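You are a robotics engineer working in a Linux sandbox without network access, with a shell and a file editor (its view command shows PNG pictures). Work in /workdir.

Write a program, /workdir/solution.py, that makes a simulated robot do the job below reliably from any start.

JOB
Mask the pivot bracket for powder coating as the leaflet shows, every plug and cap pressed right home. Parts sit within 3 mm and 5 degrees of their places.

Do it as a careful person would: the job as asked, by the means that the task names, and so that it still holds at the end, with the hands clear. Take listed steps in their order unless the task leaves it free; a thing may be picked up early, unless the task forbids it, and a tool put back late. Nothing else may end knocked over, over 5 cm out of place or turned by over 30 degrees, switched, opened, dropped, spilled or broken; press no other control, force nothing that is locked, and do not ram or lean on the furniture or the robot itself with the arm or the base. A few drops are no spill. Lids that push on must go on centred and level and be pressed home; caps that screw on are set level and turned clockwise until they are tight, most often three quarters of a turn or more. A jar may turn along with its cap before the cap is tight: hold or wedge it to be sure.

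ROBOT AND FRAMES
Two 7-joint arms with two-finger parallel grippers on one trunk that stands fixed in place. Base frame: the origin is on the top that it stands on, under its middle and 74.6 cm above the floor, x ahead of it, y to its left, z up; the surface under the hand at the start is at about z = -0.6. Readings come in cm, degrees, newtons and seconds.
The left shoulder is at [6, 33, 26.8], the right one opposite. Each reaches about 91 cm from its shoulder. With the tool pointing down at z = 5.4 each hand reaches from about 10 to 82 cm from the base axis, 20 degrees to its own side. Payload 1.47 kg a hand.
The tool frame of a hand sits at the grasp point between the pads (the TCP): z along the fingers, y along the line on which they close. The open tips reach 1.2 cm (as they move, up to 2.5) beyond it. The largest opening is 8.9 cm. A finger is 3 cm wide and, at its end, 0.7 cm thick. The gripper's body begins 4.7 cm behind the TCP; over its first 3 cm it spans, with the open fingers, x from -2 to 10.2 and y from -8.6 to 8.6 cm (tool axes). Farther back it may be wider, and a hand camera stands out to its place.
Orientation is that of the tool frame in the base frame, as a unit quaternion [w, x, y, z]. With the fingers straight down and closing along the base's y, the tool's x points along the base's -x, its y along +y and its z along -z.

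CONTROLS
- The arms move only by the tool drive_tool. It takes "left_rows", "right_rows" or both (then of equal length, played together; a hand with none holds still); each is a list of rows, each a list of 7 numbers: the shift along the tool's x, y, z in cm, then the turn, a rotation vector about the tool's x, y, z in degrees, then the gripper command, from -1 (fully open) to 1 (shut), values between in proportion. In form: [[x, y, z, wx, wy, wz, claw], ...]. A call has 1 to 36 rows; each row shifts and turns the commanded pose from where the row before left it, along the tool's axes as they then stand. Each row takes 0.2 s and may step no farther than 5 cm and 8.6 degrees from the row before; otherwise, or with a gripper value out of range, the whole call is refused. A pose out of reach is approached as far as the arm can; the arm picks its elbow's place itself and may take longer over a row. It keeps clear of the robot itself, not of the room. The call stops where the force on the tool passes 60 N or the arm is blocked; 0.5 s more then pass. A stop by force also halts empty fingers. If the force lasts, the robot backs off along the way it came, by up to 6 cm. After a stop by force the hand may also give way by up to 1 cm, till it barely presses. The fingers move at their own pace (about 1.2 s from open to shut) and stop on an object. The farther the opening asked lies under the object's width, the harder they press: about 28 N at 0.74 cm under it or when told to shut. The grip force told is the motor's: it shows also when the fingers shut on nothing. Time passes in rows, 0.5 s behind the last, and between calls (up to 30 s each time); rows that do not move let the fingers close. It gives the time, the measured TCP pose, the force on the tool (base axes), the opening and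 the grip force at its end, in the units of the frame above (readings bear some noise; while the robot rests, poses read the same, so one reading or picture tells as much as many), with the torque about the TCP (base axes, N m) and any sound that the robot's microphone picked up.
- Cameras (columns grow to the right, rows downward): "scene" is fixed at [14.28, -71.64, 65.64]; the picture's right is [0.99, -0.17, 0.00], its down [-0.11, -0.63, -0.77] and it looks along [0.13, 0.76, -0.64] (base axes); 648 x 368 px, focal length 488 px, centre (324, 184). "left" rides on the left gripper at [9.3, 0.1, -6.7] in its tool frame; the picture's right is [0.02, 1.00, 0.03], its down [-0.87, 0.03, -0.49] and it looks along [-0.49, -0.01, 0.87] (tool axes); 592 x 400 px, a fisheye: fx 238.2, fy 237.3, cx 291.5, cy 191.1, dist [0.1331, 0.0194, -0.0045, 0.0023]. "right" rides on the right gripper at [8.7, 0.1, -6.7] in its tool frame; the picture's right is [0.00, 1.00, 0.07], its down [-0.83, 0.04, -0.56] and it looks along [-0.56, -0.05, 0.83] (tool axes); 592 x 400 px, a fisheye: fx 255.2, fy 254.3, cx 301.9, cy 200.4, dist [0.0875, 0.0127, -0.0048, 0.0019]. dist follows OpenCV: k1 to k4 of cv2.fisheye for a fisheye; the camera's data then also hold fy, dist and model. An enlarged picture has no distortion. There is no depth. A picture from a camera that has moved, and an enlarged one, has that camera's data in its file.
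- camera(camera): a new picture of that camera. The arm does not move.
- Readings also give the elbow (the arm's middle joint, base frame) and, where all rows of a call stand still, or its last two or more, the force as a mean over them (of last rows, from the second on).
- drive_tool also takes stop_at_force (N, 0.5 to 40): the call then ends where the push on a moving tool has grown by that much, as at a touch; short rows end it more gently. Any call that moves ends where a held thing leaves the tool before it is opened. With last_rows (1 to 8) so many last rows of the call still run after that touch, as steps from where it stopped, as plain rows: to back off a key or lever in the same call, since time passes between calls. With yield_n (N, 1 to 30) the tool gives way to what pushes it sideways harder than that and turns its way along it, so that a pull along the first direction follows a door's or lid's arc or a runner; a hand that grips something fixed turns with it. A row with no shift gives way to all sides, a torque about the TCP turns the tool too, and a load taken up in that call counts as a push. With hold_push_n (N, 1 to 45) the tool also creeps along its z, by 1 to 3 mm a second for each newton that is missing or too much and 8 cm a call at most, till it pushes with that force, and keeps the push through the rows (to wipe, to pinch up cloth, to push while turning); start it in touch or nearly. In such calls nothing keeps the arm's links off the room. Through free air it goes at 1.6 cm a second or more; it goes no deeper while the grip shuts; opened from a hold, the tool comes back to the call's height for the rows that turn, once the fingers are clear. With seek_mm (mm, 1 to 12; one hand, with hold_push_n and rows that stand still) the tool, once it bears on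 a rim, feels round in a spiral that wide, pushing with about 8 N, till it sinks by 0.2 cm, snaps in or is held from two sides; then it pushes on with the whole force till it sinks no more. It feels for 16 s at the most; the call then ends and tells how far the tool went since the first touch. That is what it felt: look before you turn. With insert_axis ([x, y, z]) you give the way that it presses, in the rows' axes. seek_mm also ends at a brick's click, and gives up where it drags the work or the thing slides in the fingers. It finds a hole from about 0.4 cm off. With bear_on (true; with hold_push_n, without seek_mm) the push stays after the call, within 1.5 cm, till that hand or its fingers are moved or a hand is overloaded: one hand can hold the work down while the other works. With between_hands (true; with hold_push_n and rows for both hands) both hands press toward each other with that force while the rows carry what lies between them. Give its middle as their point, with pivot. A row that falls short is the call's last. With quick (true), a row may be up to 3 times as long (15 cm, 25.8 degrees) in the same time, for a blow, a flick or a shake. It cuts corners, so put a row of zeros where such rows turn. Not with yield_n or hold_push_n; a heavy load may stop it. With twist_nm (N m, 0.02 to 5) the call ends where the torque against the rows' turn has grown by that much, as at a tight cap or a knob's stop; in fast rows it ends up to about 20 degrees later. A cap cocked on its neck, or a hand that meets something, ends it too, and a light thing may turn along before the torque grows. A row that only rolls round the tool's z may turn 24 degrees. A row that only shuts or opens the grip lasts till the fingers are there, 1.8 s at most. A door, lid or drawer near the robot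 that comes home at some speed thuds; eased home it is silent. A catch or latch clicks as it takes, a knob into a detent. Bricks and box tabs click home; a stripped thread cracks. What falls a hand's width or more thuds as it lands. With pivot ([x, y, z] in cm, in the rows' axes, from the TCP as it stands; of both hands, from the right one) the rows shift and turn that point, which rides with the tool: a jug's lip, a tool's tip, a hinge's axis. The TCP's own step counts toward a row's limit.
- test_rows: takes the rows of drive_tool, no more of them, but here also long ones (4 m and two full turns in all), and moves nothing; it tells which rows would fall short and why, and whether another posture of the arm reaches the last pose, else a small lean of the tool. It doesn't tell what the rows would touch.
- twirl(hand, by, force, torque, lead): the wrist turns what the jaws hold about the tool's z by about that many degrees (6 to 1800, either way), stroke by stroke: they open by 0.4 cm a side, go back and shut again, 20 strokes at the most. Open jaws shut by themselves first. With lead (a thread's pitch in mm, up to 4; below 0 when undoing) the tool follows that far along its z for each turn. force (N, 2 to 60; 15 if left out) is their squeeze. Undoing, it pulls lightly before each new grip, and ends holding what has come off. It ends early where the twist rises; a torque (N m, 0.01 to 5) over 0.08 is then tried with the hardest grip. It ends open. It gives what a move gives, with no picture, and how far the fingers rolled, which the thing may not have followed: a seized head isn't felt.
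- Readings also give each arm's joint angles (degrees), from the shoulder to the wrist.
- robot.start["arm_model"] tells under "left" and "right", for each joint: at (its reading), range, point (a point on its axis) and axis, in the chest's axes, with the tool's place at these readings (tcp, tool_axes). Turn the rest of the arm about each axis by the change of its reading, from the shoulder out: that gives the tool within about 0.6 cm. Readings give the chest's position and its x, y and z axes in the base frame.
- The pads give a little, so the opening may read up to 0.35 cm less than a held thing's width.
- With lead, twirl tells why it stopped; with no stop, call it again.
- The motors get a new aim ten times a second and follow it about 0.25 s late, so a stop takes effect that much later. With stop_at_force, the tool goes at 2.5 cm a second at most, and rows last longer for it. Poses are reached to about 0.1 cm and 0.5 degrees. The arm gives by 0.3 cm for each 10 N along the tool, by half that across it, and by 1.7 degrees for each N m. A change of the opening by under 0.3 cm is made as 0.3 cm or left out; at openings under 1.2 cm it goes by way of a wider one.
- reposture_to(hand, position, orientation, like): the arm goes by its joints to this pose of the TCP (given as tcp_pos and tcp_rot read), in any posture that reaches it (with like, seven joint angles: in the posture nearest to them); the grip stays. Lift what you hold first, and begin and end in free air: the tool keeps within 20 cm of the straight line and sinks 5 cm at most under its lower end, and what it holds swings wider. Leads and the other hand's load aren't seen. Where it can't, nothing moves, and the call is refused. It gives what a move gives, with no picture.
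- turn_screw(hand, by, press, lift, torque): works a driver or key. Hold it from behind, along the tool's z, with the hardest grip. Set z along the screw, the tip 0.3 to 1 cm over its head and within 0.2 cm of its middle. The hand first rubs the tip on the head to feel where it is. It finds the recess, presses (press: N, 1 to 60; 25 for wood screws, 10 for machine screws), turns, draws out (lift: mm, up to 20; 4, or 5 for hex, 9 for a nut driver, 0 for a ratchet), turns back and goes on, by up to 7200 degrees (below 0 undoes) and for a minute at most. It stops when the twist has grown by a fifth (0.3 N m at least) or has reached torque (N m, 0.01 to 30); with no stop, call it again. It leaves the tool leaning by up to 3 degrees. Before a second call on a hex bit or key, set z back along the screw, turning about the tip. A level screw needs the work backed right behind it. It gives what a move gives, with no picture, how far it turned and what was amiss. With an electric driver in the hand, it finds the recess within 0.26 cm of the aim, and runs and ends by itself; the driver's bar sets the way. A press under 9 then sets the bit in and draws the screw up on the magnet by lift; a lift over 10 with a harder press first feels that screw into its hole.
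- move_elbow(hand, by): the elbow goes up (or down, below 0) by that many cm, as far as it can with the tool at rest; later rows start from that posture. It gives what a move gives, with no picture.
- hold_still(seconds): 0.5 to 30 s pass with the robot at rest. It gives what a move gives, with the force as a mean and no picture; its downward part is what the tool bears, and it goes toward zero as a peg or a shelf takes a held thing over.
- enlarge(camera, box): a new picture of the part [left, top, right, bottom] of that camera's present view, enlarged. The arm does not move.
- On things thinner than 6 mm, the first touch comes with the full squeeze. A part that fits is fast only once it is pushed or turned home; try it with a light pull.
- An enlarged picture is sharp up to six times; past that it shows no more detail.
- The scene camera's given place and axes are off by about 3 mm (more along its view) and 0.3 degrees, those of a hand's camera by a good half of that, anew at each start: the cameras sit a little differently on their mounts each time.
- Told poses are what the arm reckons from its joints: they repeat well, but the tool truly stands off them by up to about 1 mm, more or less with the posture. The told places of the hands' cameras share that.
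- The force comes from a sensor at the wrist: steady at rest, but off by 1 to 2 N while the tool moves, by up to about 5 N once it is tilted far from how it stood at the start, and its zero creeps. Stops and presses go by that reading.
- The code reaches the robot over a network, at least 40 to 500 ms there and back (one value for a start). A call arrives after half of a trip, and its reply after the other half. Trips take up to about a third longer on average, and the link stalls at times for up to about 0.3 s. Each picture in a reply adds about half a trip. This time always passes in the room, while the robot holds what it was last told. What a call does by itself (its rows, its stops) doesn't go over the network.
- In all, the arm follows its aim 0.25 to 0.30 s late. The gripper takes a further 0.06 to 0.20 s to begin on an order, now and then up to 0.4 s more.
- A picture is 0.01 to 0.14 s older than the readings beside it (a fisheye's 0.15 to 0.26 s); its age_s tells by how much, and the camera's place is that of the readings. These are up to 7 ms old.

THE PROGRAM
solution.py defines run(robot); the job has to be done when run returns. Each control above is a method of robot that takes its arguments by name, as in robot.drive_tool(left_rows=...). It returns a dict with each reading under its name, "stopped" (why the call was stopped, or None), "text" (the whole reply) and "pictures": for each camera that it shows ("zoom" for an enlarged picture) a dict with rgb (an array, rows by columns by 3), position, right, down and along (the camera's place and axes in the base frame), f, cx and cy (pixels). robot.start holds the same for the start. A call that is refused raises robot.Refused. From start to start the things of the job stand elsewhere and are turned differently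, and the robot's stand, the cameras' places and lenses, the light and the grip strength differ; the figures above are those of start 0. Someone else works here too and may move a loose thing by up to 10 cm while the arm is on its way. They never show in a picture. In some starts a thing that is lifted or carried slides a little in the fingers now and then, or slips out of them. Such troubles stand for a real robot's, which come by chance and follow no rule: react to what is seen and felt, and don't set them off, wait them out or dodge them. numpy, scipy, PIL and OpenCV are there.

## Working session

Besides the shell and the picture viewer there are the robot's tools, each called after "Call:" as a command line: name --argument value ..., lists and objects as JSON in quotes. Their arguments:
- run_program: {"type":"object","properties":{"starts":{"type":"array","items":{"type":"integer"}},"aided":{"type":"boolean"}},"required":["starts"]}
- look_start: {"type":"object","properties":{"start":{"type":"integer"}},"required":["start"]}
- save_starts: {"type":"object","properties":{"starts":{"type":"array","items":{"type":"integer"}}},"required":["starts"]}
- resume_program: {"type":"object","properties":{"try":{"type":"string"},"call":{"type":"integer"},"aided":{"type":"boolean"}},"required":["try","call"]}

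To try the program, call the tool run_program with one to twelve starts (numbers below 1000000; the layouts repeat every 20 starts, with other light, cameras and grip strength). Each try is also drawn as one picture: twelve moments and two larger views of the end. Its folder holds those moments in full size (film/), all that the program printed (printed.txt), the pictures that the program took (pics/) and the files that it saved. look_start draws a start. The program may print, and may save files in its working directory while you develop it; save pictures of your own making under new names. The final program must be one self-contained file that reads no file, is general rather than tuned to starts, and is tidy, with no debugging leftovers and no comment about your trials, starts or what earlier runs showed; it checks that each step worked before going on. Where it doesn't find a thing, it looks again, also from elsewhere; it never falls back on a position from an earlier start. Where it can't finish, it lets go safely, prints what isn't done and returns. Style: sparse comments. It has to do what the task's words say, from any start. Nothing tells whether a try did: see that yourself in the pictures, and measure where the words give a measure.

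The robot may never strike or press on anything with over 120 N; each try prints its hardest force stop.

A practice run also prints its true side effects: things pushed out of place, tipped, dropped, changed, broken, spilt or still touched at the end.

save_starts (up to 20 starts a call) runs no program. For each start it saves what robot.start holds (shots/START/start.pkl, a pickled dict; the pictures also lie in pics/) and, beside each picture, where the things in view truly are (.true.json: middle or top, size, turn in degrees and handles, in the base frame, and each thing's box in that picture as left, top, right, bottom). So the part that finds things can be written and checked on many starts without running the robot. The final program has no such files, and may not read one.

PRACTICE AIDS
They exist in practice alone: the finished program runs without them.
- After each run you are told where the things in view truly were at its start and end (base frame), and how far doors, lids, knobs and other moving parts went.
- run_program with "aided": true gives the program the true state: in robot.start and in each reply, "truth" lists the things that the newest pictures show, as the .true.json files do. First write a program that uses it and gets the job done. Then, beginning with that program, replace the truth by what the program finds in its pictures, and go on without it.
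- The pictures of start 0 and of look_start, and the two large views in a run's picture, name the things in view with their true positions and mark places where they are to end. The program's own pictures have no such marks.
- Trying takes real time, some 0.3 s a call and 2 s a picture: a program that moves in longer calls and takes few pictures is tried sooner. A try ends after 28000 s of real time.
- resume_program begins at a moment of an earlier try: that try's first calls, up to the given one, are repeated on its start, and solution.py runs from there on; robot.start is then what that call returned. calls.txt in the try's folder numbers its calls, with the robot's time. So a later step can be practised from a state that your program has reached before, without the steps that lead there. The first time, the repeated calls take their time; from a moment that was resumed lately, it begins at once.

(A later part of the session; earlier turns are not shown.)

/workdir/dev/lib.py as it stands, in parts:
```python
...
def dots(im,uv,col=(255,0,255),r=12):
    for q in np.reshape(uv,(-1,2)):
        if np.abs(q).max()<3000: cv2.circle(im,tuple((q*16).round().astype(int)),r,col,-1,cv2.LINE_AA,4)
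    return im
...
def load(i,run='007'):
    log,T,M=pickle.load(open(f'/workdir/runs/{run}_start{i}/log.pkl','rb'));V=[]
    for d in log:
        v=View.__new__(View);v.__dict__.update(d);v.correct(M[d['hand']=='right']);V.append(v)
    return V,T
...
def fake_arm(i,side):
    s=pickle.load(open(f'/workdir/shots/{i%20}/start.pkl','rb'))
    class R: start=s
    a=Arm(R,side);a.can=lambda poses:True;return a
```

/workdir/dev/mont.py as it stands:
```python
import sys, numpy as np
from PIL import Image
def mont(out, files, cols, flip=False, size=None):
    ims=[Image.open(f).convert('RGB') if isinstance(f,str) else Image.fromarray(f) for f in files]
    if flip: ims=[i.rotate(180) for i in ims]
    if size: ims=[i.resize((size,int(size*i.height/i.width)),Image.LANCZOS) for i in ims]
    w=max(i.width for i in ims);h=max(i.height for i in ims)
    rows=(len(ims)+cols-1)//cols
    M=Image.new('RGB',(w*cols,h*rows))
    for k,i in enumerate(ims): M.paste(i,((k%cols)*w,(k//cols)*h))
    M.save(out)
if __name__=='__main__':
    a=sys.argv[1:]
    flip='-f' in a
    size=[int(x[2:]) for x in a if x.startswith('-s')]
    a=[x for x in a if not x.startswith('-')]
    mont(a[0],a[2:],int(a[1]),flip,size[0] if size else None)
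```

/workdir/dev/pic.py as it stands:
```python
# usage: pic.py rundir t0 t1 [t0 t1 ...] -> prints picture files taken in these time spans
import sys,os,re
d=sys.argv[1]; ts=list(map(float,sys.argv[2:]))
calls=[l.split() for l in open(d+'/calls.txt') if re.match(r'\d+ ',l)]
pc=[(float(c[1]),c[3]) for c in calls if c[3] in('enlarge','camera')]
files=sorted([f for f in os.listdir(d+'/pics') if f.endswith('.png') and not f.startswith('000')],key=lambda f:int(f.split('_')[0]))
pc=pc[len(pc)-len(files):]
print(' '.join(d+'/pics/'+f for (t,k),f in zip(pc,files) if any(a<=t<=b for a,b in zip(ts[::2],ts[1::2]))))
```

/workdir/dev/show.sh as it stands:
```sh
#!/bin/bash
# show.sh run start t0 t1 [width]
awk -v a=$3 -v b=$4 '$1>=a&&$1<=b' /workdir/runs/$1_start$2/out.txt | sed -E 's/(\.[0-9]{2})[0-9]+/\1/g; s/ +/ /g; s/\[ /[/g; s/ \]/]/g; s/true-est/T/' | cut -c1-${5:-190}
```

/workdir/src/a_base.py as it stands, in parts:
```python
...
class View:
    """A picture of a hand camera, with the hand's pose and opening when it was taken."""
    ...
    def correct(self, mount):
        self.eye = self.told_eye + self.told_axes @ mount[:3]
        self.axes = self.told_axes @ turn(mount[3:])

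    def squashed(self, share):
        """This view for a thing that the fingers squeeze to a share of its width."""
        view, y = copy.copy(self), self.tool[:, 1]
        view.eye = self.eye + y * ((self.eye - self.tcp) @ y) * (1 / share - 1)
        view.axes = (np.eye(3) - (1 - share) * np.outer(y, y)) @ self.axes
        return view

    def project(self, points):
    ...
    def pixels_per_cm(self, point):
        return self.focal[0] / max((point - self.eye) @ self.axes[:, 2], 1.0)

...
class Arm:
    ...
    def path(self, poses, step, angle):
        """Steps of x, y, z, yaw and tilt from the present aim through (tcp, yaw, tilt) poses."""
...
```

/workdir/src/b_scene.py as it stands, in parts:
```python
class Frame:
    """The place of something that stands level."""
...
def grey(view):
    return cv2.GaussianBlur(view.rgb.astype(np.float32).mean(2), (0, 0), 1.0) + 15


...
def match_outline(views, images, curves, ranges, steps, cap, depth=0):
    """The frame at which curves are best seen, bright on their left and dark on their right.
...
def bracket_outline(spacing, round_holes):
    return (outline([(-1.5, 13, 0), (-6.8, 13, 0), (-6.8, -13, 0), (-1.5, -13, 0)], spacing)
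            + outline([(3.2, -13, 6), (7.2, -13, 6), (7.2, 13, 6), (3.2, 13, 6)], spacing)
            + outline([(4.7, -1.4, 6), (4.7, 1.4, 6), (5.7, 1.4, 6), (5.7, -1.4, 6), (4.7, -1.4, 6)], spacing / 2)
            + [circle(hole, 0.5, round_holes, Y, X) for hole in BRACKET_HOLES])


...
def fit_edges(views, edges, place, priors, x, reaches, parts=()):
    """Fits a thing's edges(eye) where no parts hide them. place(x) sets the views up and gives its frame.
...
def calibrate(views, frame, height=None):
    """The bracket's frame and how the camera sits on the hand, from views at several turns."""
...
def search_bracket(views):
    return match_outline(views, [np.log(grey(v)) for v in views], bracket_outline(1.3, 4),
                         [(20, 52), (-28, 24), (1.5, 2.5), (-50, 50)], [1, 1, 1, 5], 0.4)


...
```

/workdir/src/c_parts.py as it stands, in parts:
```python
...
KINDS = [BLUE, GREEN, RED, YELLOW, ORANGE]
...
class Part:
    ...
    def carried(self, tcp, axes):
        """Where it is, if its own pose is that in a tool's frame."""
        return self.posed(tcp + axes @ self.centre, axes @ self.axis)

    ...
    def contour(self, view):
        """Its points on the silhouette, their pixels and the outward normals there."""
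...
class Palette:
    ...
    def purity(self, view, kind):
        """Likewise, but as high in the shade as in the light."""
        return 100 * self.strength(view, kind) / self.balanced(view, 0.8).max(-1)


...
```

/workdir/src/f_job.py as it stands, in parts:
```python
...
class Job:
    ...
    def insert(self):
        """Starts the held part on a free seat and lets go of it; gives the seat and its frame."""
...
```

```bash
cd /workdir && dev/show.sh 020 8 655 816 200; dev/show.sh 020 12 0 130 200; python3 dev/mont.py /tmp/m.png 4 -s400 $(python3 dev/pic.py runs/020_start12 0 33)
```

```text
 658 seated True T [0.11 0.04 0.69] tilt 1
 670 ! ['heard: snap'] F [3.9 0.7 21.]
 670 push 50 1.13/8 1.13/12 1.12/17 1.09/21 1.02/27 0.48/21 lat [0.08 -0.17 -0.01] 4N
 673 PRESSED <stud [0. -5.]> T [0.11 0.04 -0.01] tilt 1
 673 FIT <thin cap [34.74 -33.13 3.02] tilt 0 h 154 s0.93>
 679 looked right [0, 0, 0, 2, 2] 1s
 679 plan seat <thin cap [34.68 -33.13 3.02] tilt 0 h -37 s0.91> T [0.12 -0.07 -0.02] tilt 0 -> (0.77 <H 1.3 2.2> ([34.68 -32.53 4.92] 90 0)) 0s
 696 picked [-0.52 0. 1.94] lean -0 w 1.17 11.1 T [0.01 -0.05 0.04] tilt 0
 700 inspect < yaw 150 tilt 0 dheld [-0.01 0.01 -0.01] dlean -5.6 s0.55 dframe [-0.06 0.01 -0.01] w 1.17 11.1 T [0.05 -0.05 0.01] tilt 0
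 702 slid [-0.04 -0. 0.04] tilt err 6 F [-0.4 -0.4 0.5] 1.17 10.7
 702 inspect < yaw 150 tilt 6 dheld [0.02 -0.01 0.03] dlean 5.5 s0.54 dframe [0.02 0.01 -0.03] w 1.17 10.7 T [0.1 -0.05 0.02] tilt 6
 704 slid [0.03 0.01 0.01] tilt err -0 F [-0.2 -0.4 0.3] 1.17 10.6
 704 inspect < yaw 150 tilt 0 dheld [-0.06 -0.25 -0.05] dlean 0.1 s0.52 dframe [-0.01 -0.1 -0.02] w 1.17 10.6 T [0.11 0.25 0.] tilt 0
 710 push 10 0.58/4 0.53/11 lat [-0. -0.02 0.] 5N
 710 check dnose [-0.06 0.21 0.] dback [0.08 0.22 0.01] s0.54 w 1.33 15.9
 713 inspect < yaw 150 tilt 0 dheld [-0.13 0.18 0.12] dlean 0.3 s0.55 dframe [0.01 -0.02 -0.03] w 1.33 16.3 T [0.06 0.07 -0.] tilt 1
 719 push 10 0.53/5 0.51/12 lat [0.04 0.1 0.] 2N
 719 check dnose [-0.08 0.04 -0.02] dback [0.05 0.04 -0.01] s0.53 w 1.33 16.0
 721 inspect < yaw 150 tilt 0 dheld [-0.03 0.03 -0.03] dlean -0.3 s0.44 dframe [-0.01 -0.02 -0.02] w 1.33 15.9 T [0.04 -0. -0.06] tilt 1
 728 push 10 0.64/5 0.61/12 lat [0.02 0.07 0.] 2N
 728 check dnose [-0.07 0.03 0.03] dback [0.13 0.02 0.03] s0.52 w 1.33 16.2
 730 inspect < yaw 150 tilt 0 dheld [-0.01 -0.01 -0.] dlean 0.0 s0.40 dframe [0.02 0.03 -0.01] w 1.33 16.4 T [0.06 0.02 -0.] tilt 1
 736 push 10 0.61/6 0.55/11 lat [-0.07 0.04 0.] 3N
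 736 check dnose [-0.01 0.04 -0.] dback [0.01 0.04 -0.] s0.52 w 1.33 15.8
 739 slid [-0.07 0.01 -0.14] tilt err 2 F [-0.5 -0.5 0.1] 1.33 16.0
 739 inspect < yaw 150 tilt 0 dheld [-0.03 -0. -0.04] dlean 0.0 s0.50 dframe [-0.04 0.01 -0.03] w 1.33 16.0 T [0.1 0.02 0.] tilt 2
 745 push 10 0.62/4 0.62/13 lat [-0.01 0.08 0.] 2N
 745 check dnose [-0.02 0.03 0.02] dback [0.07 0.03 0.02] s0.62 w 1.33 16.4
 747 inspect < yaw 150 tilt 0 dheld [0.01 0.01 0.01] dlean -0.1 s0.55 dframe [-0.03 -0.02 -0.03] w 1.33 15.9 T [0.05 0.06 0.06] tilt 2
 753 push 10 0.58/7 0.57/10 lat [0.03 0.05 0.] 1N
 753 check dnose [-0.02 0.07 0.03] dback [0.09 0.07 0.03] s0.58 w 1.33 16.2
 756 MISS in insert : the part does not go on | [30.2 3.51 8.84] 150.00 0.18 [16.6 8.8 39.9 134.2 -8.9 39.4 -87.] 1.33 15.5 ['insert']
 771 laid <thin cap [42.03 -49.98 1.26] tilt 0 h -61 s0.00>
 773 FIT <thin cap [42.03 -49.98 1.26] tilt 0 h -61 s0.00>
 777 looked right [0, 0, 0, 2, 2] 0s
 777 plan seat <thin cap [42.05 -50.03 1.22] tilt 0 h -163 s0.85> T [-0.05 -0.07 -0.02] tilt 0 -> (0.70 <H 1.3 2.2> ([42.05 -50.03 2.82] 45 0)) 0s
 792 picked [0.09 0. 1.63] lean 0 w 1.12 12.2 T [-0. -0.03 0.] tilt 0
 798 inspect < yaw 150 tilt -0 dheld [0.02 -0.02 0.03] dlean -0.1 s0.62 dframe [0.02 -0. -0.01] w 1.12 12.8 T [0.06 -0.03 0.08] tilt 0
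 805 push 10 0.03/0 lat [0.01 0.03 -0.] 0N
 805 check dnose [-0.14 0.02 -0.05] dback [0.05 0.02 -0.04] s0.60 w 1.33 18.3
 814 slid [-0.06 0.01 -0.31] tilt err -0 F [0.3 2.5 21.4] 1.33 28.1
 815 slid [-0.09 0.02 -0.63] tilt err -0 F [1.7 2.5 21.6] 1.33 27.7
 815 push 28 1.46/5 1.37/12 1.28/13 0.73/7 0.63/15 0.60/20 0.33/21 0.01/21 lat [0.06 -0.05 -0.] 3N
 32 MISS in calibrate_hand : the bracket is not seen clearly | [38.14 -5.63 22.85] -151.25 5 [-70.6 -16.9 112.2 107.3 21.8 69.4 -117.3] 0.0 16.5 ['calibrate_hand']
 82 cal <F [38.49 -5.16 1.51] 8.9> [0.23 -0.19 0.19 0.05 0.22 0.1]
```

View /tmp/m.png

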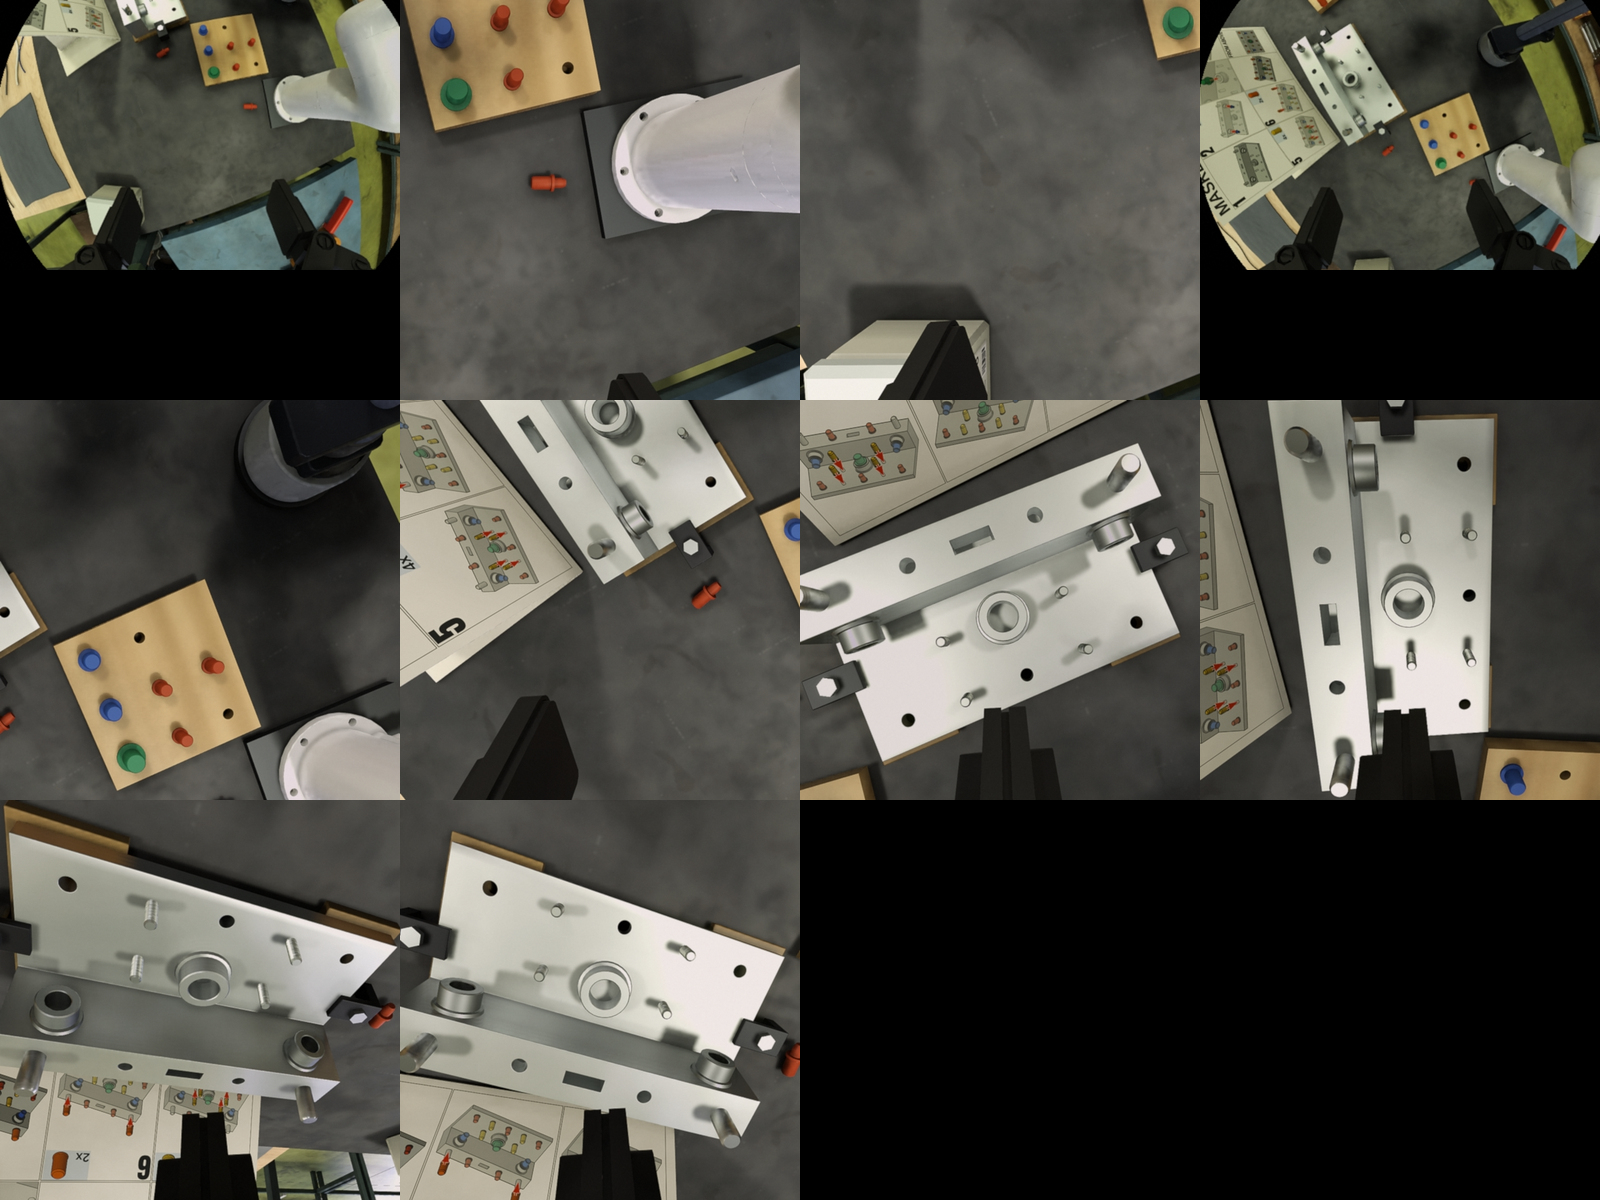

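```bash
cd /workdir && cat src/b_scene.py
```

```text
class Frame:
    """The place of something that stands level."""

    def __init__(self, origin, yaw):
        self.origin, self.yaw, self.axes = np.array(origin, float), yaw, turn(Z * yaw)

    def world(self, points):
        return self.origin + np.asarray(points, float) @ self.axes.T

    def local(self, points):
        return (np.asarray(points, float) - self.origin) @ self.axes


def sample(image, pixels):
    """The image's values at pixel places of any shape."""
    places = np.moveaxis(pixels[..., ::-1], -1, 0)
    if image.ndim == 2:
        return ndimage.map_coordinates(image, places, order=1, mode='nearest')
    return np.stack([sample(image[..., k], pixels) for k in range(image.shape[2])], -1)


def grey(view):
    return cv2.GaussianBlur(view.rgb.astype(np.float32).mean(2), (0, 0), 1.0) + 15


def hues(rgb):
    """The logarithms of red over green and of green over blue."""
    return -np.diff(np.log(rgb), axis=-1)


def line(a, b, count):
    """Points along a line and its direction at each."""
    a, b = np.array(a, float), np.array(b, float)
    return a + (b - a) * (np.arange(count)[:, None] + 0.5) / count, np.tile(unit(b - a), (count, 1))


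def circle(centre, radius, count, u=X, v=Y):
    t = np.arange(count)[:, None] * 2 * np.pi / count
    return centre + radius * (np.cos(t) * u + np.sin(t) * v), np.cos(t) * v - np.sin(t) * u


def outline(corners, spacing):
    return [line(a, b, int(np.linalg.norm(np.subtract(a, b)) / spacing) + 1) for a, b in zip(corners, corners[1:])]


def joined(curves):
    return np.vstack([c[0] for c in curves]), np.vstack([c[1] for c in curves])


def match_outline(views, images, curves, ranges, steps, cap, depth=0):
    """The frame at which curves are best seen, bright on their left and dark on their right.

    ranges and steps are those of x, y, z and yaw; bright sides reach down from the curves by depth.
    Gives the frame and its score, 1 at best.
    """
    points, along = joined(curves)
    left = unit(np.cross(Z, along))
    masked = [np.where(hand_mask(v), image, np.nan) for v, image in zip(views, images)]

    def darkest(view, image, spots):
        cells = [np.clip(np.rint(view.project(spots - d * Z)).astype(int), 0, np.array(image.shape[::-1]) - 1) for d in {0, depth}]
        return np.min([image[c[..., 1], c[..., 0]] for c in cells], 0)

    def scores(poses, reach):
        c, s = np.cos(np.radians(poses[:, 3:])), np.sin(np.radians(poses[:, 3:]))
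        inner, outer = [np.stack([c * p[:, 0] - s * p[:, 1], s * p[:, 0] + c * p[:, 1], 0 * c + p[:, 2]], -1) + poses[:, None, :3]
                        for p in (points + reach * left, points - reach * left)]
        drop = np.clip([(darkest(v, m, inner) - darkest(v, m, outer)) / cap for v, m in zip(views, masked)], -1, 1)
        nearness = np.array([(40 / np.linalg.norm(poses[:, None, :3] - v.eye, axis=-1)) ** 6 for v in views]) * np.isfinite(drop)
        return (np.nansum(drop * nearness, 0) / (nearness.sum(0) + 1e-9)).mean(1)

    def grid(axes):
        return np.stack(np.meshgrid(*axes), -1).reshape(-1, 4)

    coarse, steps = steps[0], np.array(steps, float)
    poses = grid([np.arange(a, b + 1e-6, s) for (a, b), s in zip(ranges, steps)])
    free = np.array([b > a for a, b in ranges])
    for keep in (40, 16, 6, 3, 1):
        score = np.concatenate([scores(chunk, max(0.8 * steps[0], 0.25)) for chunk in np.array_split(poses, len(poses) // 2000 + 1)])
        best = poses[np.argsort(-score)[:keep]]
        steps /= 2
        poses = np.unique((best[:, None] + grid([[-1, 0, 1]] * 4) * steps * free).reshape(-1, 4).round(4), axis=0)
    return Frame(best[0, :3], best[0, 3]), scores(best, 0.5 * coarse)[0]


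def hand_mask(view):
    """Which pixels show the room rather than the hand or the lens's rim."""
    t, a = np.meshgrid(np.linspace(0, 1.08, 150), np.linspace(0, 2 * np.pi, 720))
    points = view.eye + 40 * np.stack([np.sin(t) * np.cos(a), np.sin(t) * np.sin(a), np.cos(t)], -1) @ view.axes.T
    u, v = np.rint(view.project(points[view.shows(points)])).astype(int).T
    mask = np.zeros(view.rgb.shape[:2], np.uint8)
    mask[v, u] = 1
    size = int(view.focal[0] / 100) * 2 + 1
    mask = cv2.morphologyEx(mask, cv2.MORPH_CLOSE, np.ones((size, size), np.uint8))
    mask[[0, -1]] = mask[:, [0, -1]] = 0
    return mask > 0


# The bracket's frame: on the plate under the middle boss, x toward the wall.
PLATE_OVER_TABLE = 2.4
BRACKET_HOLES = [(-4.6, 10, 0), (-5, 0, 0), (-4.6, -10, 0), (5.2, 4.5, 6), (5.2, -4.5, 6)]
BRACKET_STUDS = [(0, 5, 0), (0, -5, 0), (-4.8, 5, 0), (-4.8, -5, 0)]
BRACKET_PINS = [(5.2, 10.5, 6), (5.2, -10.5, 6)]
BRACKET_PORTS = [(1.6, 9.6, 3.8), (1.6, -9.6, 3.8)]
BRACKET_BORE = (0, 0, 1.8)


def bracket_outline(spacing, round_holes):
    return (outline([(-1.5, 13, 0), (-6.8, 13, 0), (-6.8, -13, 0), (-1.5, -13, 0)], spacing)
            + outline([(3.2, -13, 6), (7.2, -13, 6), (7.2, 13, 6), (3.2, 13, 6)], spacing)
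            + outline([(4.7, -1.4, 6), (4.7, 1.4, 6), (5.7, 1.4, 6), (5.7, -1.4, 6), (4.7, -1.4, 6)], spacing / 2)
            + [circle(hole, 0.5, round_holes, Y, X) for hole in BRACKET_HOLES])


def bracket_edges(eye):
    """The bracket's edges that are seen from an eye in its frame."""
    curves = bracket_outline(0.5, 20) + [line((3.2, -13, z), (3.2, 13, z), 50) for z in (0, 6)]
    curves += [circle(BRACKET_BORE, 1.2, 30)] + [circle(port, 0.8, 24, Y, Z) for port in BRACKET_PORTS]
    for feet, axis, radius, length in ((BRACKET_STUDS, Z, 0.4, 2.2), (BRACKET_PINS, Z, 0.7, 2.8), (BRACKET_PORTS, X, 1.4, 1.5)):
        for foot in feet:
            side = unit(np.cross(axis, foot - eye))
            curves += [line(foot + r * side + 0.2 * axis, foot + r * side + (length - 0.4) * axis, 6) for r in (radius, -radius)]
            if axis is Z:
                curves.append(circle(foot + length * Z, radius - 0.1, 16))
                curves.append([near_half[:9] for near_half in circle(foot, radius, 16, side, np.cross(Z, side))])
    points, along = joined(curves)
    hidden = (crosses_box(points, eye, (3.25, -12.95, 0), (7.15, 12.95, 5.95))
              | crosses_box(points, eye, (-1.7, -1.7, 0), (1.7, 1.7, 1.75)))
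    for port in BRACKET_PORTS:
        hidden |= (points[:, 2] < 1) & crosses_box(points - port, eye - port, (0, -1.3, -1.3), (1.6, 1.3, 1.3))
    return points[~hidden], along[~hidden]


def image_normals(view, points, along):
    pixels = view.project(points)
    return pixels, unit(view.project(points + 0.01 * along) - pixels)[:, ::-1] * [1, -1]


def profiles(image, pixels, normals, reach):
    """The image's slope across each edge point, every half pixel, and those offsets."""
    offsets = np.arange(-np.ceil(reach) - 1, np.ceil(reach) + 1.1, 0.5)
    places = pixels[:, None] + offsets[:, None] * normals[:, None]
    aside = normals[:, None, ::-1] * [1, -1]
    values = sum(sample(image, places + k * aside) for k in (-1.5, 0, 1.5)) / 3
    return 2 * np.gradient(values, axis=1), offsets


def strongest(slopes, offsets):
    """The offset and strength of the best peak in each profile, near ones preferred."""
    middle = slopes[:, 1:-1]
    peaks = middle * (middle >= slopes[:, :-2]) * (middle > slopes[:, 2:])
    k = (peaks * np.exp(-(offsets[1:-1] / offsets[-1]) ** 2)).argmax(1)
    rows = np.arange(len(k))
    a, b, c = slopes[rows, k], slopes[rows, k + 1], slopes[rows, k + 2]
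    return offsets[k + 1] + 0.25 * np.clip((a - c) / (a - 2 * b + c - 1e-9), -1, 1), np.maximum(peaks[rows, k], 0)


def robust_step(misses, priors, x, reach, floor):
    """One step of a fit to misses in pixels, of which some are outliers."""
    def residuals(x):
        return np.r_[misses(x), priors(x)]

    base = residuals(x)
    jac = np.array([(residuals(x + 1e-3 * e) - base) / 1e-3 for e in np.eye(len(x))]).T
    step, weights, edges = np.zeros(len(x)), np.ones(len(base)), len(base) - len(priors(x))
    for scale in np.geomspace(max(reach, floor), max(floor, reach / 6), 12):
        weights[:edges] = 1 / (1 + ((base + jac @ step)[:edges] / scale) ** 2)
        step = -np.linalg.solve(jac.T @ (jac * weights[:, None]) + 1e-6 * np.eye(len(x)), jac.T @ (weights * base))
    return x + step


def fit_edges(views, edges, place, priors, x, reaches, parts=()):
    """Fits a thing's edges(eye) where no parts hide them. place(x) sets the views up and gives its frame.

    Gives x and the least share of edges that agree in any view.
    """
    images, covers = [grey(v) for v in views], [np.zeros(v.rgb.shape[:2], np.uint8) for v in views]
    for view, cover in zip(views, covers):
        for part in parts:
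            if (part.centre - view.eye) @ view.axes[:, 2] > 4:
                part.paint(view, cover, 0, 1)
        cv2.dilate(cover, np.ones((int(view.focal[0] / 50) | 1,) * 2, np.uint8), cover)

    def misses(x):
        frame = place(x)
        return [((v.project(frame.world(p)) - q) * n).sum(1) for v, (p, q, n, _) in zip(views, found)]

    for reach in reaches:
        frame, found = place(x), []
        for view, image, cover in zip(views, images, covers):
            points, along = edges(frame.local(view.eye))
            seen = view.shows(frame.world(points), 0.15) & (sample(cover, view.project(frame.world(points))) == 0)
            pixels, normals = image_normals(view, frame.world(points[seen]), along[seen] @ frame.axes.T)
            span = max(2, reach * view.pixels_per_cm(frame.origin))
            slopes, offsets = profiles(image, pixels, normals, span)
            offset, strength = strongest(np.abs(slopes), offsets)
            weight = np.clip(strength / sample(image, pixels) / 0.04 - 0.2, 0, 1)
            found.append((points[seen], pixels + offset[:, None] * normals, normals, weight))
        x = robust_step(lambda x: np.concatenate([m * f[3] for m, f in zip(misses(x), found)]), priors, x, span, 0.4)
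    return x, min(np.sum((np.abs(m) < 1) & (f[3] > 0)) / max(len(m), 60) for m, f in zip(misses(x), found))


def calibrate(views, frame, height=None):
    """The bracket's frame and how the camera sits on the hand, from views at several turns."""
    spread = np.r_[[0.17] * 6, ([0.04] * 3 + [0.06] * 3) * len(views)]

    def place(x):
        for view, slack in zip(views, x[10:].reshape(-1, 6)):
            view.correct(x[4:10] + slack)
        return Frame(x[:3], x[3])

    def priors(x):
        return np.append(x[4:] / spread, 0 if height is None else (x[2] - height) / 0.02)

    x = np.r_[frame.origin, frame.yaw, 0 * spread]
    x, agree = fit_edges(views, bracket_edges, place, priors, x, (0.6, 0.4, 0.25, 0.15, 0.1, 0.1, 0.07))
    return place(x), x[4:10], agree


def search_bracket(views):
    return match_outline(views, [np.log(grey(v)) for v in views], bracket_outline(1.3, 4),
                         [(20, 52), (-28, 24), (1.5, 2.5), (-50, 50)], [1, 1, 1, 5], 0.4)


def rectangle(half, z, spacing):
    x, y = half
    return outline([(-x, -y, z), (x, -y, z), (x, y, z), (-x, y, z), (-x, -y, z)], spacing)
```

```bash
cd /workdir && cat src/c_parts.py; cat dev/t6.py | head -30; ls runs/020_start12/pics | head -30
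```

```text
class Kind:
    """A kind of plug or cap: its profile as (distance from the middle toward the nose, radius)."""

    def __init__(self, name, profile, held, rests):
        self.name, self.is_plug = name, name.endswith('plug')
        self.half = profile[-1][0] / 2
        self.profile = np.array(profile, float) - [self.half, 0]
        self.radius, self.widest = profile[1][1], self.profile[:, 1].max()
        self.held = held
        self.rests = rests

    def reach(self, axis, direction):
        """How far it stands out from its middle in a direction."""
        along = axis @ direction
        return (self.profile @ [along, np.sqrt(max(0, 1 - along ** 2))]).max()


def plug(name, head, flange, shank, rests):
    return Kind(name, [(0, head - 0.17), (0.18, head), (1.92, head), (1.92, flange), (2.19, flange),
                       (2.19, shank), (2.92, shank), (3.4, shank - 0.17)], 1.92, rests)


def cap(name, radius, length):
    return Kind(name, [(0, radius - 0.16), (0.21, radius), (length - 0.24, radius),
                       (length - 0.24, radius + 0.08), (length, radius + 0.08)], length - 0.24, [0])


BLUE = plug('medium plug', 0.8, 1.15, 0.8, [11, -20])
GREEN = plug('large plug', 1.0, 1.5, 1.2, [15, -20])
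RED = plug('small plug', 0.65, 0.85, 0.5, [6])
YELLOW = cap('thin cap', 0.67, 2.77)
ORANGE = cap('wide cap', 0.97, 3.36)
KINDS = [BLUE, GREEN, RED, YELLOW, ORANGE]
SHANK = 1.2
WIDE_SEARCH = (0.5, 0.4, 0.25, 0.15, 0.1, 0.06)


def across(axis):
    u = unit(np.cross(axis, Z if abs(axis[2]) < 0.9 else X))
    return u, np.cross(axis, u)


class Part:
    """A plug or cap with its middle and the direction from its back to its nose.

    A sunk plug has its shank in a hole.
    """

    def __init__(self, kind, centre, axis, sunk=False, score=0.0):
        self.kind, self.centre, self.axis = kind, np.array(centre, float), unit(axis)
        self.sunk, self.score = sunk, score
        self.profile = kind.profile[:5] if sunk else kind.profile

    def posed(self, centre, axis, score=0.0):
        return Part(self.kind, centre, axis, self.sunk, score)

    def carried(self, tcp, axes):
        """Where it is, if its own pose is that in a tool's frame."""
        return self.posed(tcp + axes @ self.centre, axes @ self.axis)

    def in_tool(self, tcp, axes):
        return Part(self.kind, (self.centre - tcp) @ axes, self.axis @ axes, score=self.score)

    @property
    def nose(self):
        return self.at(2 * self.kind.half)

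    @property
    def upright(self):
        return abs(self.axis[2]) > 0.97

    def at(self, distance):
        """The point on its axis at a distance from its back."""
        return self.centre + (distance - self.kind.half) * self.axis

    def rings(self, count):
        u, v = across(self.axis)
        return [circle(self.centre + s * self.axis, r, count, u, v) for s, r in self.profile]

    def paint(self, view, canvas, corner, zoom):
        rings = (view.project([ring[0] for ring in self.rings(36)]) - corner) * zoom
        for a, b in zip(rings, rings[1:]):
            cv2.fillConvexPoly(canvas, cv2.convexHull(np.rint(np.r_[a, b] * 16).astype(np.int32)), 1, cv2.LINE_8, 4)
        return canvas

    def stencil(self, view, per_cm):
        """Its silhouette on a small square of its own, with that square's corner and zoom."""
        zoom, half = per_cm / view.pixels_per_cm(self.centre), int(2.9 * per_cm)
        corner = view.project(self.centre) - half / zoom
        return self.paint(view, np.zeros((2 * half + 1,) * 2, np.uint8), corner, zoom), corner, zoom

    def contour(self, view):
        """Its points on the silhouette, their pixels and the outward normals there."""
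        curves = self.rings(32)
        side = unit(np.cross(self.axis, view.eye - self.centre))
        front = np.cross(side, self.axis)
        for (s0, r0), (s1, r1) in zip(self.profile, self.profile[1:]):
            lean = r0 / max((view.eye - self.centre) @ front, 1e-6)
            if r0 == r1 and lean < 1:
                for k in (1, -1):
                    foot = self.centre + r0 * (lean * front + k * np.sqrt(1 - lean ** 2) * side)
                    curves.append(line(foot + s0 * self.axis, foot + s1 * self.axis, int((s1 - s0) / 0.2) + 1))
        points, along = joined(curves)
        pixels, normals = image_normals(view, points, along)
        mask, corner, zoom = self.stencil(view, 110)
        ahead, behind = (sample(mask, (pixels - corner) * zoom + k * normals).astype(int) for k in (1.6, -1.6))
        keep = (ahead != behind) & view.shows(points, -0.03)
        return points[keep], pixels[keep], (normals * (behind - ahead)[:, None])[keep]


class Palette:
    """Tells the parts' colours from the mat, the metal and the wood as one camera sees them."""

    def __init__(self, views, bench):
        pixels = np.vstack([cv2.blur(v.rgb, (5, 5))[::4, ::4].reshape(-1, 3) for v in views]) + 8.0
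        tint = hues(pixels[pixels.mean(1) > 35])
        cast = np.median(tint[np.abs(tint).max(1) < 0.3], 0)
        self.gain = np.exp([-cast[0], 0, cast[1]]).astype(np.float32)
        self.bench, self.last_wood = bench, np.array([0.12, 0.35])

    def balanced(self, view, blur=1.0):
        return (cv2.GaussianBlur(view.rgb.astype(np.float32), (0, 0), blur) + 8) * self.gain

    def wood(self, view):
        """The boards' hues, which shift with each picture's exposure."""
        tops = self.bench.board_tops()
        tops = tops[view.shows(tops)]
        tint = hues(sample(self.balanced(view), view.project(tops)))
        tint = tint[(tint.sum(1) > 0.15) & (tint[:, 0] < 0.4) & (tint[:, 1] < 0.65)]
        if len(tint) > 15:
            self.last_wood = np.median(tint, 0)
        return self.last_wood

    @staticmethod
    def mask(tint, wood, kind):
        red, yellow = np.moveaxis(tint, -1, 0)
        if kind is BLUE:
            return (red < -0.2) & (yellow < -0.22)
        if kind is GREEN:
            return (red < -0.35) & (yellow > 0.15)
        if kind is YELLOW:
            return (yellow - wood[1] - 0.9 * np.maximum(red - wood[0], 0) > 0.23) & (red < 0.55) & (red > -0.15)
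        return ndimage.binary_fill_holes(red > (0.5 if kind is RED else min(wood[0] + 0.26, 0.41)))

    def strength(self, view, kind):
        """An image that is high on this kind and about zero or less on everything round it."""
        r, g, b = np.moveaxis(self.balanced(view, 0.8), -1, 0)
        if kind in (BLUE, GREEN):
            return np.maximum((b if kind is BLUE else g) - r, -5)
        ratios = np.exp(self.wood(view))
        return np.maximum(g - b * ratios[1] if kind is YELLOW else r - g * ratios[0], -5)

    def purity(self, view, kind):
        """Likewise, but as high in the shade as in the light."""
        return 100 * self.strength(view, kind) / self.balanced(view, 0.8).max(-1)


def refine(part, views, images, priors, reaches=(0.3, 0.2, 0.12, 0.08, 0.06)):
    """Fits a part's silhouette; priors(centre, axis) holds it to what is known.

    The part's score tells how much of its outline is met.
    """
    for reach in reaches:
        found, (u, v) = [], across(part.axis)
        for view, image in zip(views, images):
            points, pixels, normals = part.contour(view)
            if len(points) < 8:
                return part.posed(part.centre, part.axis)
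            per_cm = view.pixels_per_cm(part.centre)
            slopes, offsets = profiles(image, pixels, normals, max(2, reach * per_cm))
            offset, strength = strongest(-slopes, offsets)
            weight = np.clip(strength / max(0.5 * np.percentile(strength, 75), 3) - 0.3, 0, 1)
            found.append((view, points - part.centre, pixels + offset[:, None] * normals, normals, weight, min(1, 40 / per_cm)))

        def moved(x):
            return part.centre + x[:3], turn(30 * (x[3] * u + x[4] * v))

        def misses(x):
            centre, rot = moved(x)
            return [((view.project(centre + p @ rot.T) - q) * n).sum(1) * scale for view, p, q, n, _, scale in found]

        x = robust_step(lambda x: np.concatenate([m * f[4] for m, f in zip(misses(x), found)]),
                        lambda x: priors(moved(x)[0], moved(x)[1] @ part.axis), np.zeros(5), reach * 40, 0.6)
        x /= max(1, np.abs(x).max() / 0.6)
        score = min(np.mean((f[4] > 0) / (1 + (m / 1.2) ** 2)) for m, f in zip(misses(x), found))
        part = part.posed(moved(x)[0], moved(x)[1] @ part.axis, score)
    return part


def at_rest(guess, sink, lean):
    """Priors that hold a part to the height and slope of a guess."""
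    def priors(centre, axis):
        slope = (axis - guess.axis)[:2] if abs(guess.axis[2]) > 0.9 else (axis - guess.axis)[2:]
        return np.r_[(centre - guess.centre) / [2, 2, sink], slope / np.radians(lean)]
    return priors


def settle_pose(options, views, images):
    """Of the poses that fit a first view, the one that a second view bears out best."""
    fits = []
    for option in options:
        again = refine(option, views[1:], images[1:], at_rest(option, 0.01, 0.2), WIDE_SEARCH)
        apart = np.linalg.norm(again.centre - option.centre) + between(again.axis, option.axis) / 50
        score = (option.score + again.score) / 2 - 0.5 * max(apart - 0.2, 0) - 0.04 * (option.axis[2] > 0.9)
        fits.append(option.posed((option.centre + again.centre) / 2, option.axis + again.axis, score))
    if max(fit.score for fit in fits) < 0.65:
        for fit in list(fits):
            free = refine(fit, views, images, at_rest(fit, 1, 10), WIDE_SEARCH[:3] + WIDE_SEARCH)
            rests = abs(free.centre[2] - fit.centre[2]) < 0.35 and between(free.axis, fit.axis) < 7
            fits.append(fit.posed(fit.centre, fit.axis, free.score + 0.1) if rests else free)
    return max(fits, key=lambda fit: fit.score)


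def resting_poses(kind, view, pixel, floors):
    """The ways in which a part seen at a pixel may rest on these heights."""
    axes = [-Z, Z] + [level(yaw) * np.cos(np.radians(rise)) + Z * np.sin(np.radians(rise))
                      for rise in kind.rests for yaw in range(0, 360, 15)]
    for floor, has_holes in floors:
        for axis in axes:
            yield Part(kind, view.at_height(pixel, floor + kind.reach(axis, -Z)), axis)
        if has_holes and kind.is_plug:
            yield Part(kind, view.at_height(pixel, floor + kind.half - SHANK), -Z, sunk=True)


def best_overlaps(guesses, view, mask, pixel):
    """Shifts each guess to where it best covers the mask near a pixel; the best come first."""
    per_cm = view.pixels_per_cm(guesses[0].centre)
    zoom, size, play = 14 / per_cm, 85, 28
    corner = pixel - (size // 2) / zoom
    warp = np.c_[np.eye(2) * zoom, play - corner * zoom]
    patch = cv2.warpAffine(cv2.blur(mask.astype(np.float32), (int(1 / zoom) | 1,) * 2), warp, (size + 2 * play,) * 2)
    shifted = []
    for guess in guesses:
        inside = guess.paint(view, np.zeros((size, size), np.uint8), corner, zoom)
        ring = cv2.dilate(inside, np.ones((5, 5), np.uint8)) - inside
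        weights = (inside / max(inside.sum(), 1) - 0.6 * ring / max(ring.sum(), 1)).astype(np.float32)
        _, score, _, at = cv2.minMaxLoc(cv2.matchTemplate(patch, weights, cv2.TM_CCORR))
        centre = view.at_height(pixel + (np.array(at) - play) / zoom, guess.centre[2])
        shifted.append(guess.posed(centre, guess.axis, score))
    return sorted(shifted, key=lambda p: -p.score)


def distinct(parts, count):
    kept = []
    for part in parts:
        if len(kept) < count and part.score > parts[0].score - 0.15 and not any(
                between(part.axis, k.axis) < 25 and abs(part.centre[2] - k.centre[2]) < 0.3 for k in kept):
            kept.append(part)
    return kept


def find_parts(view, palette, bench, kinds=KINDS):
    """The parts that a view shows. Each has its likely poses in .options, the best first."""
    tint, wood, parts = hues(palette.balanced(view)), palette.wood(view), []
    for kind in kinds:
        per_cm = view.pixels_per_cm(view.at_height(np.array(view.rgb.shape[:2]) / 2, bench.table))
        brush = cv2.getStructuringElement(cv2.MORPH_ELLIPSE, (int(0.45 * per_cm) | 1,) * 2)
        mask, image = palette.mask(tint, wood, kind).astype(np.uint8), palette.strength(view, kind)
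        for _ in range(14):
            count, labels, stats, middles = cv2.connectedComponentsWithStats(cv2.morphologyEx(mask, cv2.MORPH_OPEN, brush))
            if count < 2:
                break
            k = stats[1:, cv2.CC_STAT_AREA].argmax() + 1
            blob, pixel = labels == k, middles[k]
            spot = view.at_height(pixel, bench.table + 2)
            area = stats[k, cv2.CC_STAT_AREA] / view.pixels_per_cm(spot) ** 2
            redness = np.median(tint[blob][:, 0])
            wrong_red = (kind is RED and redness < 0.65) or (kind is ORANGE and redness > 0.98)
            done = blob.astype(np.uint8)
            if 1.5 * kind.radius ** 2 < area < 30 and not wrong_red and bench.may_hold(view, pixel):
                guesses = list(resting_poses(kind, view, pixel, bench.floors(view, pixel)))
                near = mask * cv2.dilate(done, brush, iterations=2)
                options = [refine(g, [view], [image], at_rest(g, 0.01, 0.2), (0.25, 0.15, 0.08))
                           for g in distinct(best_overlaps(guesses, view, near, pixel), 6)]
                options.sort(key=lambda p: 0.05 * (p.axis[2] > 0.9) - p.score)
                part = options[0]
                cover = part.paint(view, np.zeros_like(mask), 0, 1)
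                if part.score > 0.45 and near[cover > 0].mean() > 0.6:
                    part.options, part.redness, done = options, redness, cover
                    parts.append(part)
            mask[cv2.dilate(done, brush) > 0] = 0
    parts.sort(key=lambda p: -p.score - 0.6 * (p.redness - 0.82) * (p.kind is RED))
    kept = []
    for part in parts:
        if all(np.linalg.norm(view.project(part.centre) - view.project(k.centre)) > 0.9 * view.pixels_per_cm(k.centre) for k in kept):
            kept.append(part)
    return kept


from lib import *
def setup(i):
    V,T=load(i);w=open(f'/workdir/runs/007_start{i}/out.txt').read().split('fit')[1].replace('[',' ').replace(']',' ').split()
    tb=[t['foot_top_z'][0] for t in T if 'board' in t['name']][0]
    f=Frame([float(w[0]),float(w[1]),tb+2.4],float(w[3]))
    for h in ('left','right'):
        g,m,ag=calibrate([v for v in V if v.tag=='br' and v.hand==h],f,tb+2.4)
        for v in V:
            if v.hand==h: v.correct(m)
    b=Bench(g,[np.array([0.,0,-1]),np.array([6.,33,-1]),np.array([6.,-33,-1])])
    P={h:Palette([v for v in V if v.tag=='tile' and v.hand==h],b) for h in ('left','right')}
    F=[v for v in V if v.tag=='fish'];b.find_furniture(F)
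    for half,yr in ((PLUG_BOARD,(-56,56)),(PEG_BOARD,(-56,56))):
        b.find_board(half,F,[P[v.hand] for v in F],[(8,60),yr,(0,84 if half==PLUG_BOARD else 174)])
    return V,T,b,P
if __name__=='__main__':
  ims=[];out={}
  for i in S10:
    t0=time.time();V,T,b,P=setup(i);out[i]=(V,T,b,P);s=''
    for n,f,per in (('plug board',b.boards.get(PLUG_BOARD),90),('peg board',b.boards.get(PEG_BOARD),360),('leaflet',b.leaflet,90),('offcuts tub',b.tub,90)):
        t=[t for t in T if t['name']==n]
        if t and f: s+=f" {n[:4]} {f.local(t[0]['centre'])[:2]} {(f.yaw-t[0]['yaw']+per/2)%per-per/2:.1f}"
        else: s+=f' {n[:4]} {bool(t)} {f and f.origin[:2].round()}'
    print(i,s,round(time.time()-t0))
  pickle.dump(out,open('cache.pkl','wb'))
000_left.json
000_left.png
000_right.json
000_right.png
000_scene.json
000_scene.png
015_left.json
015_left.png
016_zoom.json
016_zoom.png
017_zoom.json
017_zoom.png
020_left.json
020_left.png
021_zoom.json
021_zoom.png
022_zoom.json
022_zoom.png
025_zoom.json
025_zoom.png
027_zoom.json
027_zoom.png
030_zoom.json
030_zoom.png
032_zoom.json
032_zoom.png
051_left.json
051_left.png
052_zoom.json
052_zoom.png
```

```bash
cd /workdir && cp -r src /tmp/src_020 && cat dev/sub.py && cat runs/020_start12/pics/025_zoom.json && cat >> dev/lib.py <<'E'
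def run_view(run,start,name,side,opening=0):
    from PIL import Image
    d=json.load(open(f'/workdir/runs/{run}_start{start}/pics/{name}.json'));d['rgb']=np.array(Image.open(f'/workdir/runs/{run}_start{start}/pics/{name}.png').convert('RGB'))
    a=fake_arm(start,side);v=View(d,None,None,opening,np.zeros(6))
    v.tool=v.axes@a.lens.axes.T;v.tcp=v.eye-v.tool@a.lens.eye;return v
E
cat > /tmp/a.py <<'E'
import sys; sys.path.insert(0,'/workdir/dev')
from lib import *
W=[run_view('020',12,n,'left',8.88) for n in ('015_left','020_left')]
f,s=search_bracket(W);print(f.origin,f.yaw,s)
V=[run_view('020',12,n+'_zoom','left') for n in ('025','027','030','032')]
t=time.time()
x,y,_=f.origin
g,s=match_outline(V,[np.log(grey(v)) for v in V],bracket_outline(1.3,4),[(x-5,x+5),(y-5,y+5),(1,3),(f.yaw-15,f.yaw+15)],[1,1,1,5],0.4);print(g.origin,g.yaw,s,time.time()-t)
h,m,a=calibrate(V,g);print(h.origin,h.yaw,a)
E
python3 /tmp/a.py
```

```text
def sub(f,a,b):
    s=open(f).read(); assert s.count(a)==1,(f,a,s.count(a)); open(f,'w').write(s.replace(a,b))
A,B,C,D,E,J=['src/'+n+'.py' for n in 'a_base b_scene c_parts d_bench e_plan f_job'.split()];EXP='dev/exp.py'
def cut(f,a,b,new):
    s=open(f).read();i=s.index(a);j=s.index(b,i) if b else len(s);open(f,'w').write(s[:i]+new+s[j:])
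{"position": [36.82, -4.75, 31.61], "right": [-0.2412, -0.9695, 0.0432], "down": [-0.9692, 0.2384, -0.0607], "along": [0.0486, -0.0565, -0.9972], "f": 546.4, "cx": 330.3, "cy": 314.2, "age_s": 0.196}[39.12 -5.19  1.56] 8.75 0.9999999985489088
[38.62 -5.19  1.75] 9.0625 0.8393871493346585 0.5691454410552979
[38.54 -5.14  1.4 ] 8.979931844232853 0.8291970802919708
```

```bash
cd /workdir && cat >> /tmp/a.py <<'E'
h,m,a=calibrate(V,f);print(h.origin,h.yaw,a,m)
def cal2(views,frame,reaches):
    spread = np.r_[[0.17] * 6, ([0.04] * 3 + [0.06] * 3) * len(views)]
    def place(x):
        for view, slack in zip(views, x[10:].reshape(-1, 6)):
            view.correct(x[4:10] + slack)
        return Frame(x[:3], x[3])
    x = np.r_[frame.origin, frame.yaw, 0 * spread]
    x, agree = fit_edges(views, bracket_edges, place, lambda x:x[4:]/spread, x, reaches)
    return agree
rng=np.random.default_rng(0)
for k in range(10):
    d=rng.normal(0,.35,4);ff=Frame([38.54,-5.14,1.4]+d[:3],9+3*d[3])
    print(d,[round(cal2(V,ff,r),2) for r in ((0.6, 0.4, 0.25, 0.15, 0.1, 0.1, 0.07),(1,0.8,0.6, 0.4, 0.25, 0.15, 0.1, 0.1, 0.07))])
E
python3 /tmp/a.py
```

```text
[39.12 -5.19  1.56] 8.75 0.9999999985489088
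[38.62 -5.19  1.75] 9.0625 0.8393871493346585 0.571007490158081
[38.54 -5.14  1.4 ] 8.979931844232853 0.8291970802919708
[38.75 -4.98  1.73] 9.109781487601785 0.17003367003367004 [ 0.14  0.15  0.13  0.08  0.25 -0.03]
[ 0.04 -0.05  0.22  0.04] [np.float64(0.83), np.float64(0.83)]
[-0.19  0.13  0.46  0.33] [np.float64(0.83), np.float64(0.83)]
[-0.25 -0.44 -0.22  0.01] [np.float64(0.23), np.float64(0.83)]
[-0.81 -0.08 -0.44 -0.26] [np.float64(0.12), np.float64(0.03)]
[-0.19 -0.11  0.14  0.36] [np.float64(0.83), np.float64(0.83)]
[-0.04  0.48 -0.23  0.12] [np.float64(0.46), np.float64(0.83)]
[ 0.32  0.03 -0.26 -0.32] [np.float64(0.83), np.float64(0.83)]
[-0.16  0.08 -0.35 -0.07] [np.float64(0.83), np.float64(0.83)]
[-0.06  0.19  0.08  0.12] [np.float64(0.83), np.float64(0.83)]
[-0.23 -0.05  0.27  0.52] [np.float64(0.83), np.float64(0.83)]
```

```bash
cd /workdir && ls dev; ls runs/020_start8/ins07*; cat > dev/ins.py <<'E'
from lib import *
def getins(f):
    v,b,h,tk,pal,fr,T=pickle.load(open(f,'rb'));K={k.name:k for k in KINDS}
    b.kind=h.kind=K[h.kind.name]
    return v,b,h,tk,pal,fr,T
if __name__=='__main__':
    ims=[]
    for f in sys.argv[1:]:
        v,b,h,tk,pal,fr,T=getins(f)
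        vs=v if h.kind.is_plug else v.squashed(np.clip(v.opening/2/h.kind.radius,.5,1))
        p=h.carried(v.tcp,v.tool);c=v.project(p.centre).astype(int);r=int(2.6*v.pixels_per_cm(p.centre))
        im=v.rgb.copy();pu=np.clip(pal.purity(v,h.kind)*4+20,0,255).astype(np.uint8)[...,None].repeat(3,2).copy()
        dots(pu,p.contour(vs)[1])
        for i in (im,pu): ims.append(cv2.resize(i[max(c[1]-r,0):c[1]+r,max(c[0]-r,0):c[0]+r],(380,380)))
    while len(ims)%4: ims.append(0*ims[0])
    cv2.imwrite('/tmp/m.png',np.vstack([np.hstack(ims[i:i+4]) for i in range(0,len(ims),4)])[...,::-1])
E
python3 dev/ins.py runs/020_start8/ins0700.pkl runs/020_start8/ins0704.pkl runs/020_start8/ins0713.pkl runs/020_start8/ins0798.pkl
```

```text
a.png
b.png
base0.py
cache.pkl
caps.py
exp.py
exp_press.py
geom.py
ins.py
kin.py
lib.py
m_left_0.png
m_left_12.png
m_left_18.png
m_left_6.png
m_right_0.png
m_right_12.png
m_right_18.png
m_right_6.png
m_scene_0.png
m_scene_12.png
m_scene_18.png
m_scene_6.png
mont.py
o1.txt
o2.txt
pic.py
res.pkl
show.sh
slid.py
sub.py
sum.py
t1.py
t10.py
t11.py
t12.py
t13.py
t14.py
t15.py
t16.py
t17.py
t18.py
t19.py
t2.py
t3.py
t4.py
t5.py
t6.py
t7.py
t8.py
t9.py
tri.py
util.py
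runs/020_start8/ins0700.pkl
runs/020_start8/ins0702.pkl
runs/020_start8/ins0704.pkl
runs/020_start8/ins0712.pkl
runs/020_start8/ins0721.pkl
runs/020_start8/ins0730.pkl
runs/020_start8/ins0738.pkl
runs/020_start8/ins0747.pkl
runs/020_start8/ins0798.pklTraceback (most recent call last):
  File "/workdir/dev/ins.py", line 9, in <module>
    v,b,h,tk,pal,fr,T=getins(f)
                      ~~~~~~^^^
  File "/workdir/dev/ins.py", line 3, in getins
    v,b,h,tk,pal,fr,T=pickle.load(open(f,'rb'));K={k.name:k for k in KINDS}
                                  ~~~~^^^^^^^^
FileNotFoundError: [Errno 2] No such file or directory: 'runs/020_start8/ins0713.pkl'
```

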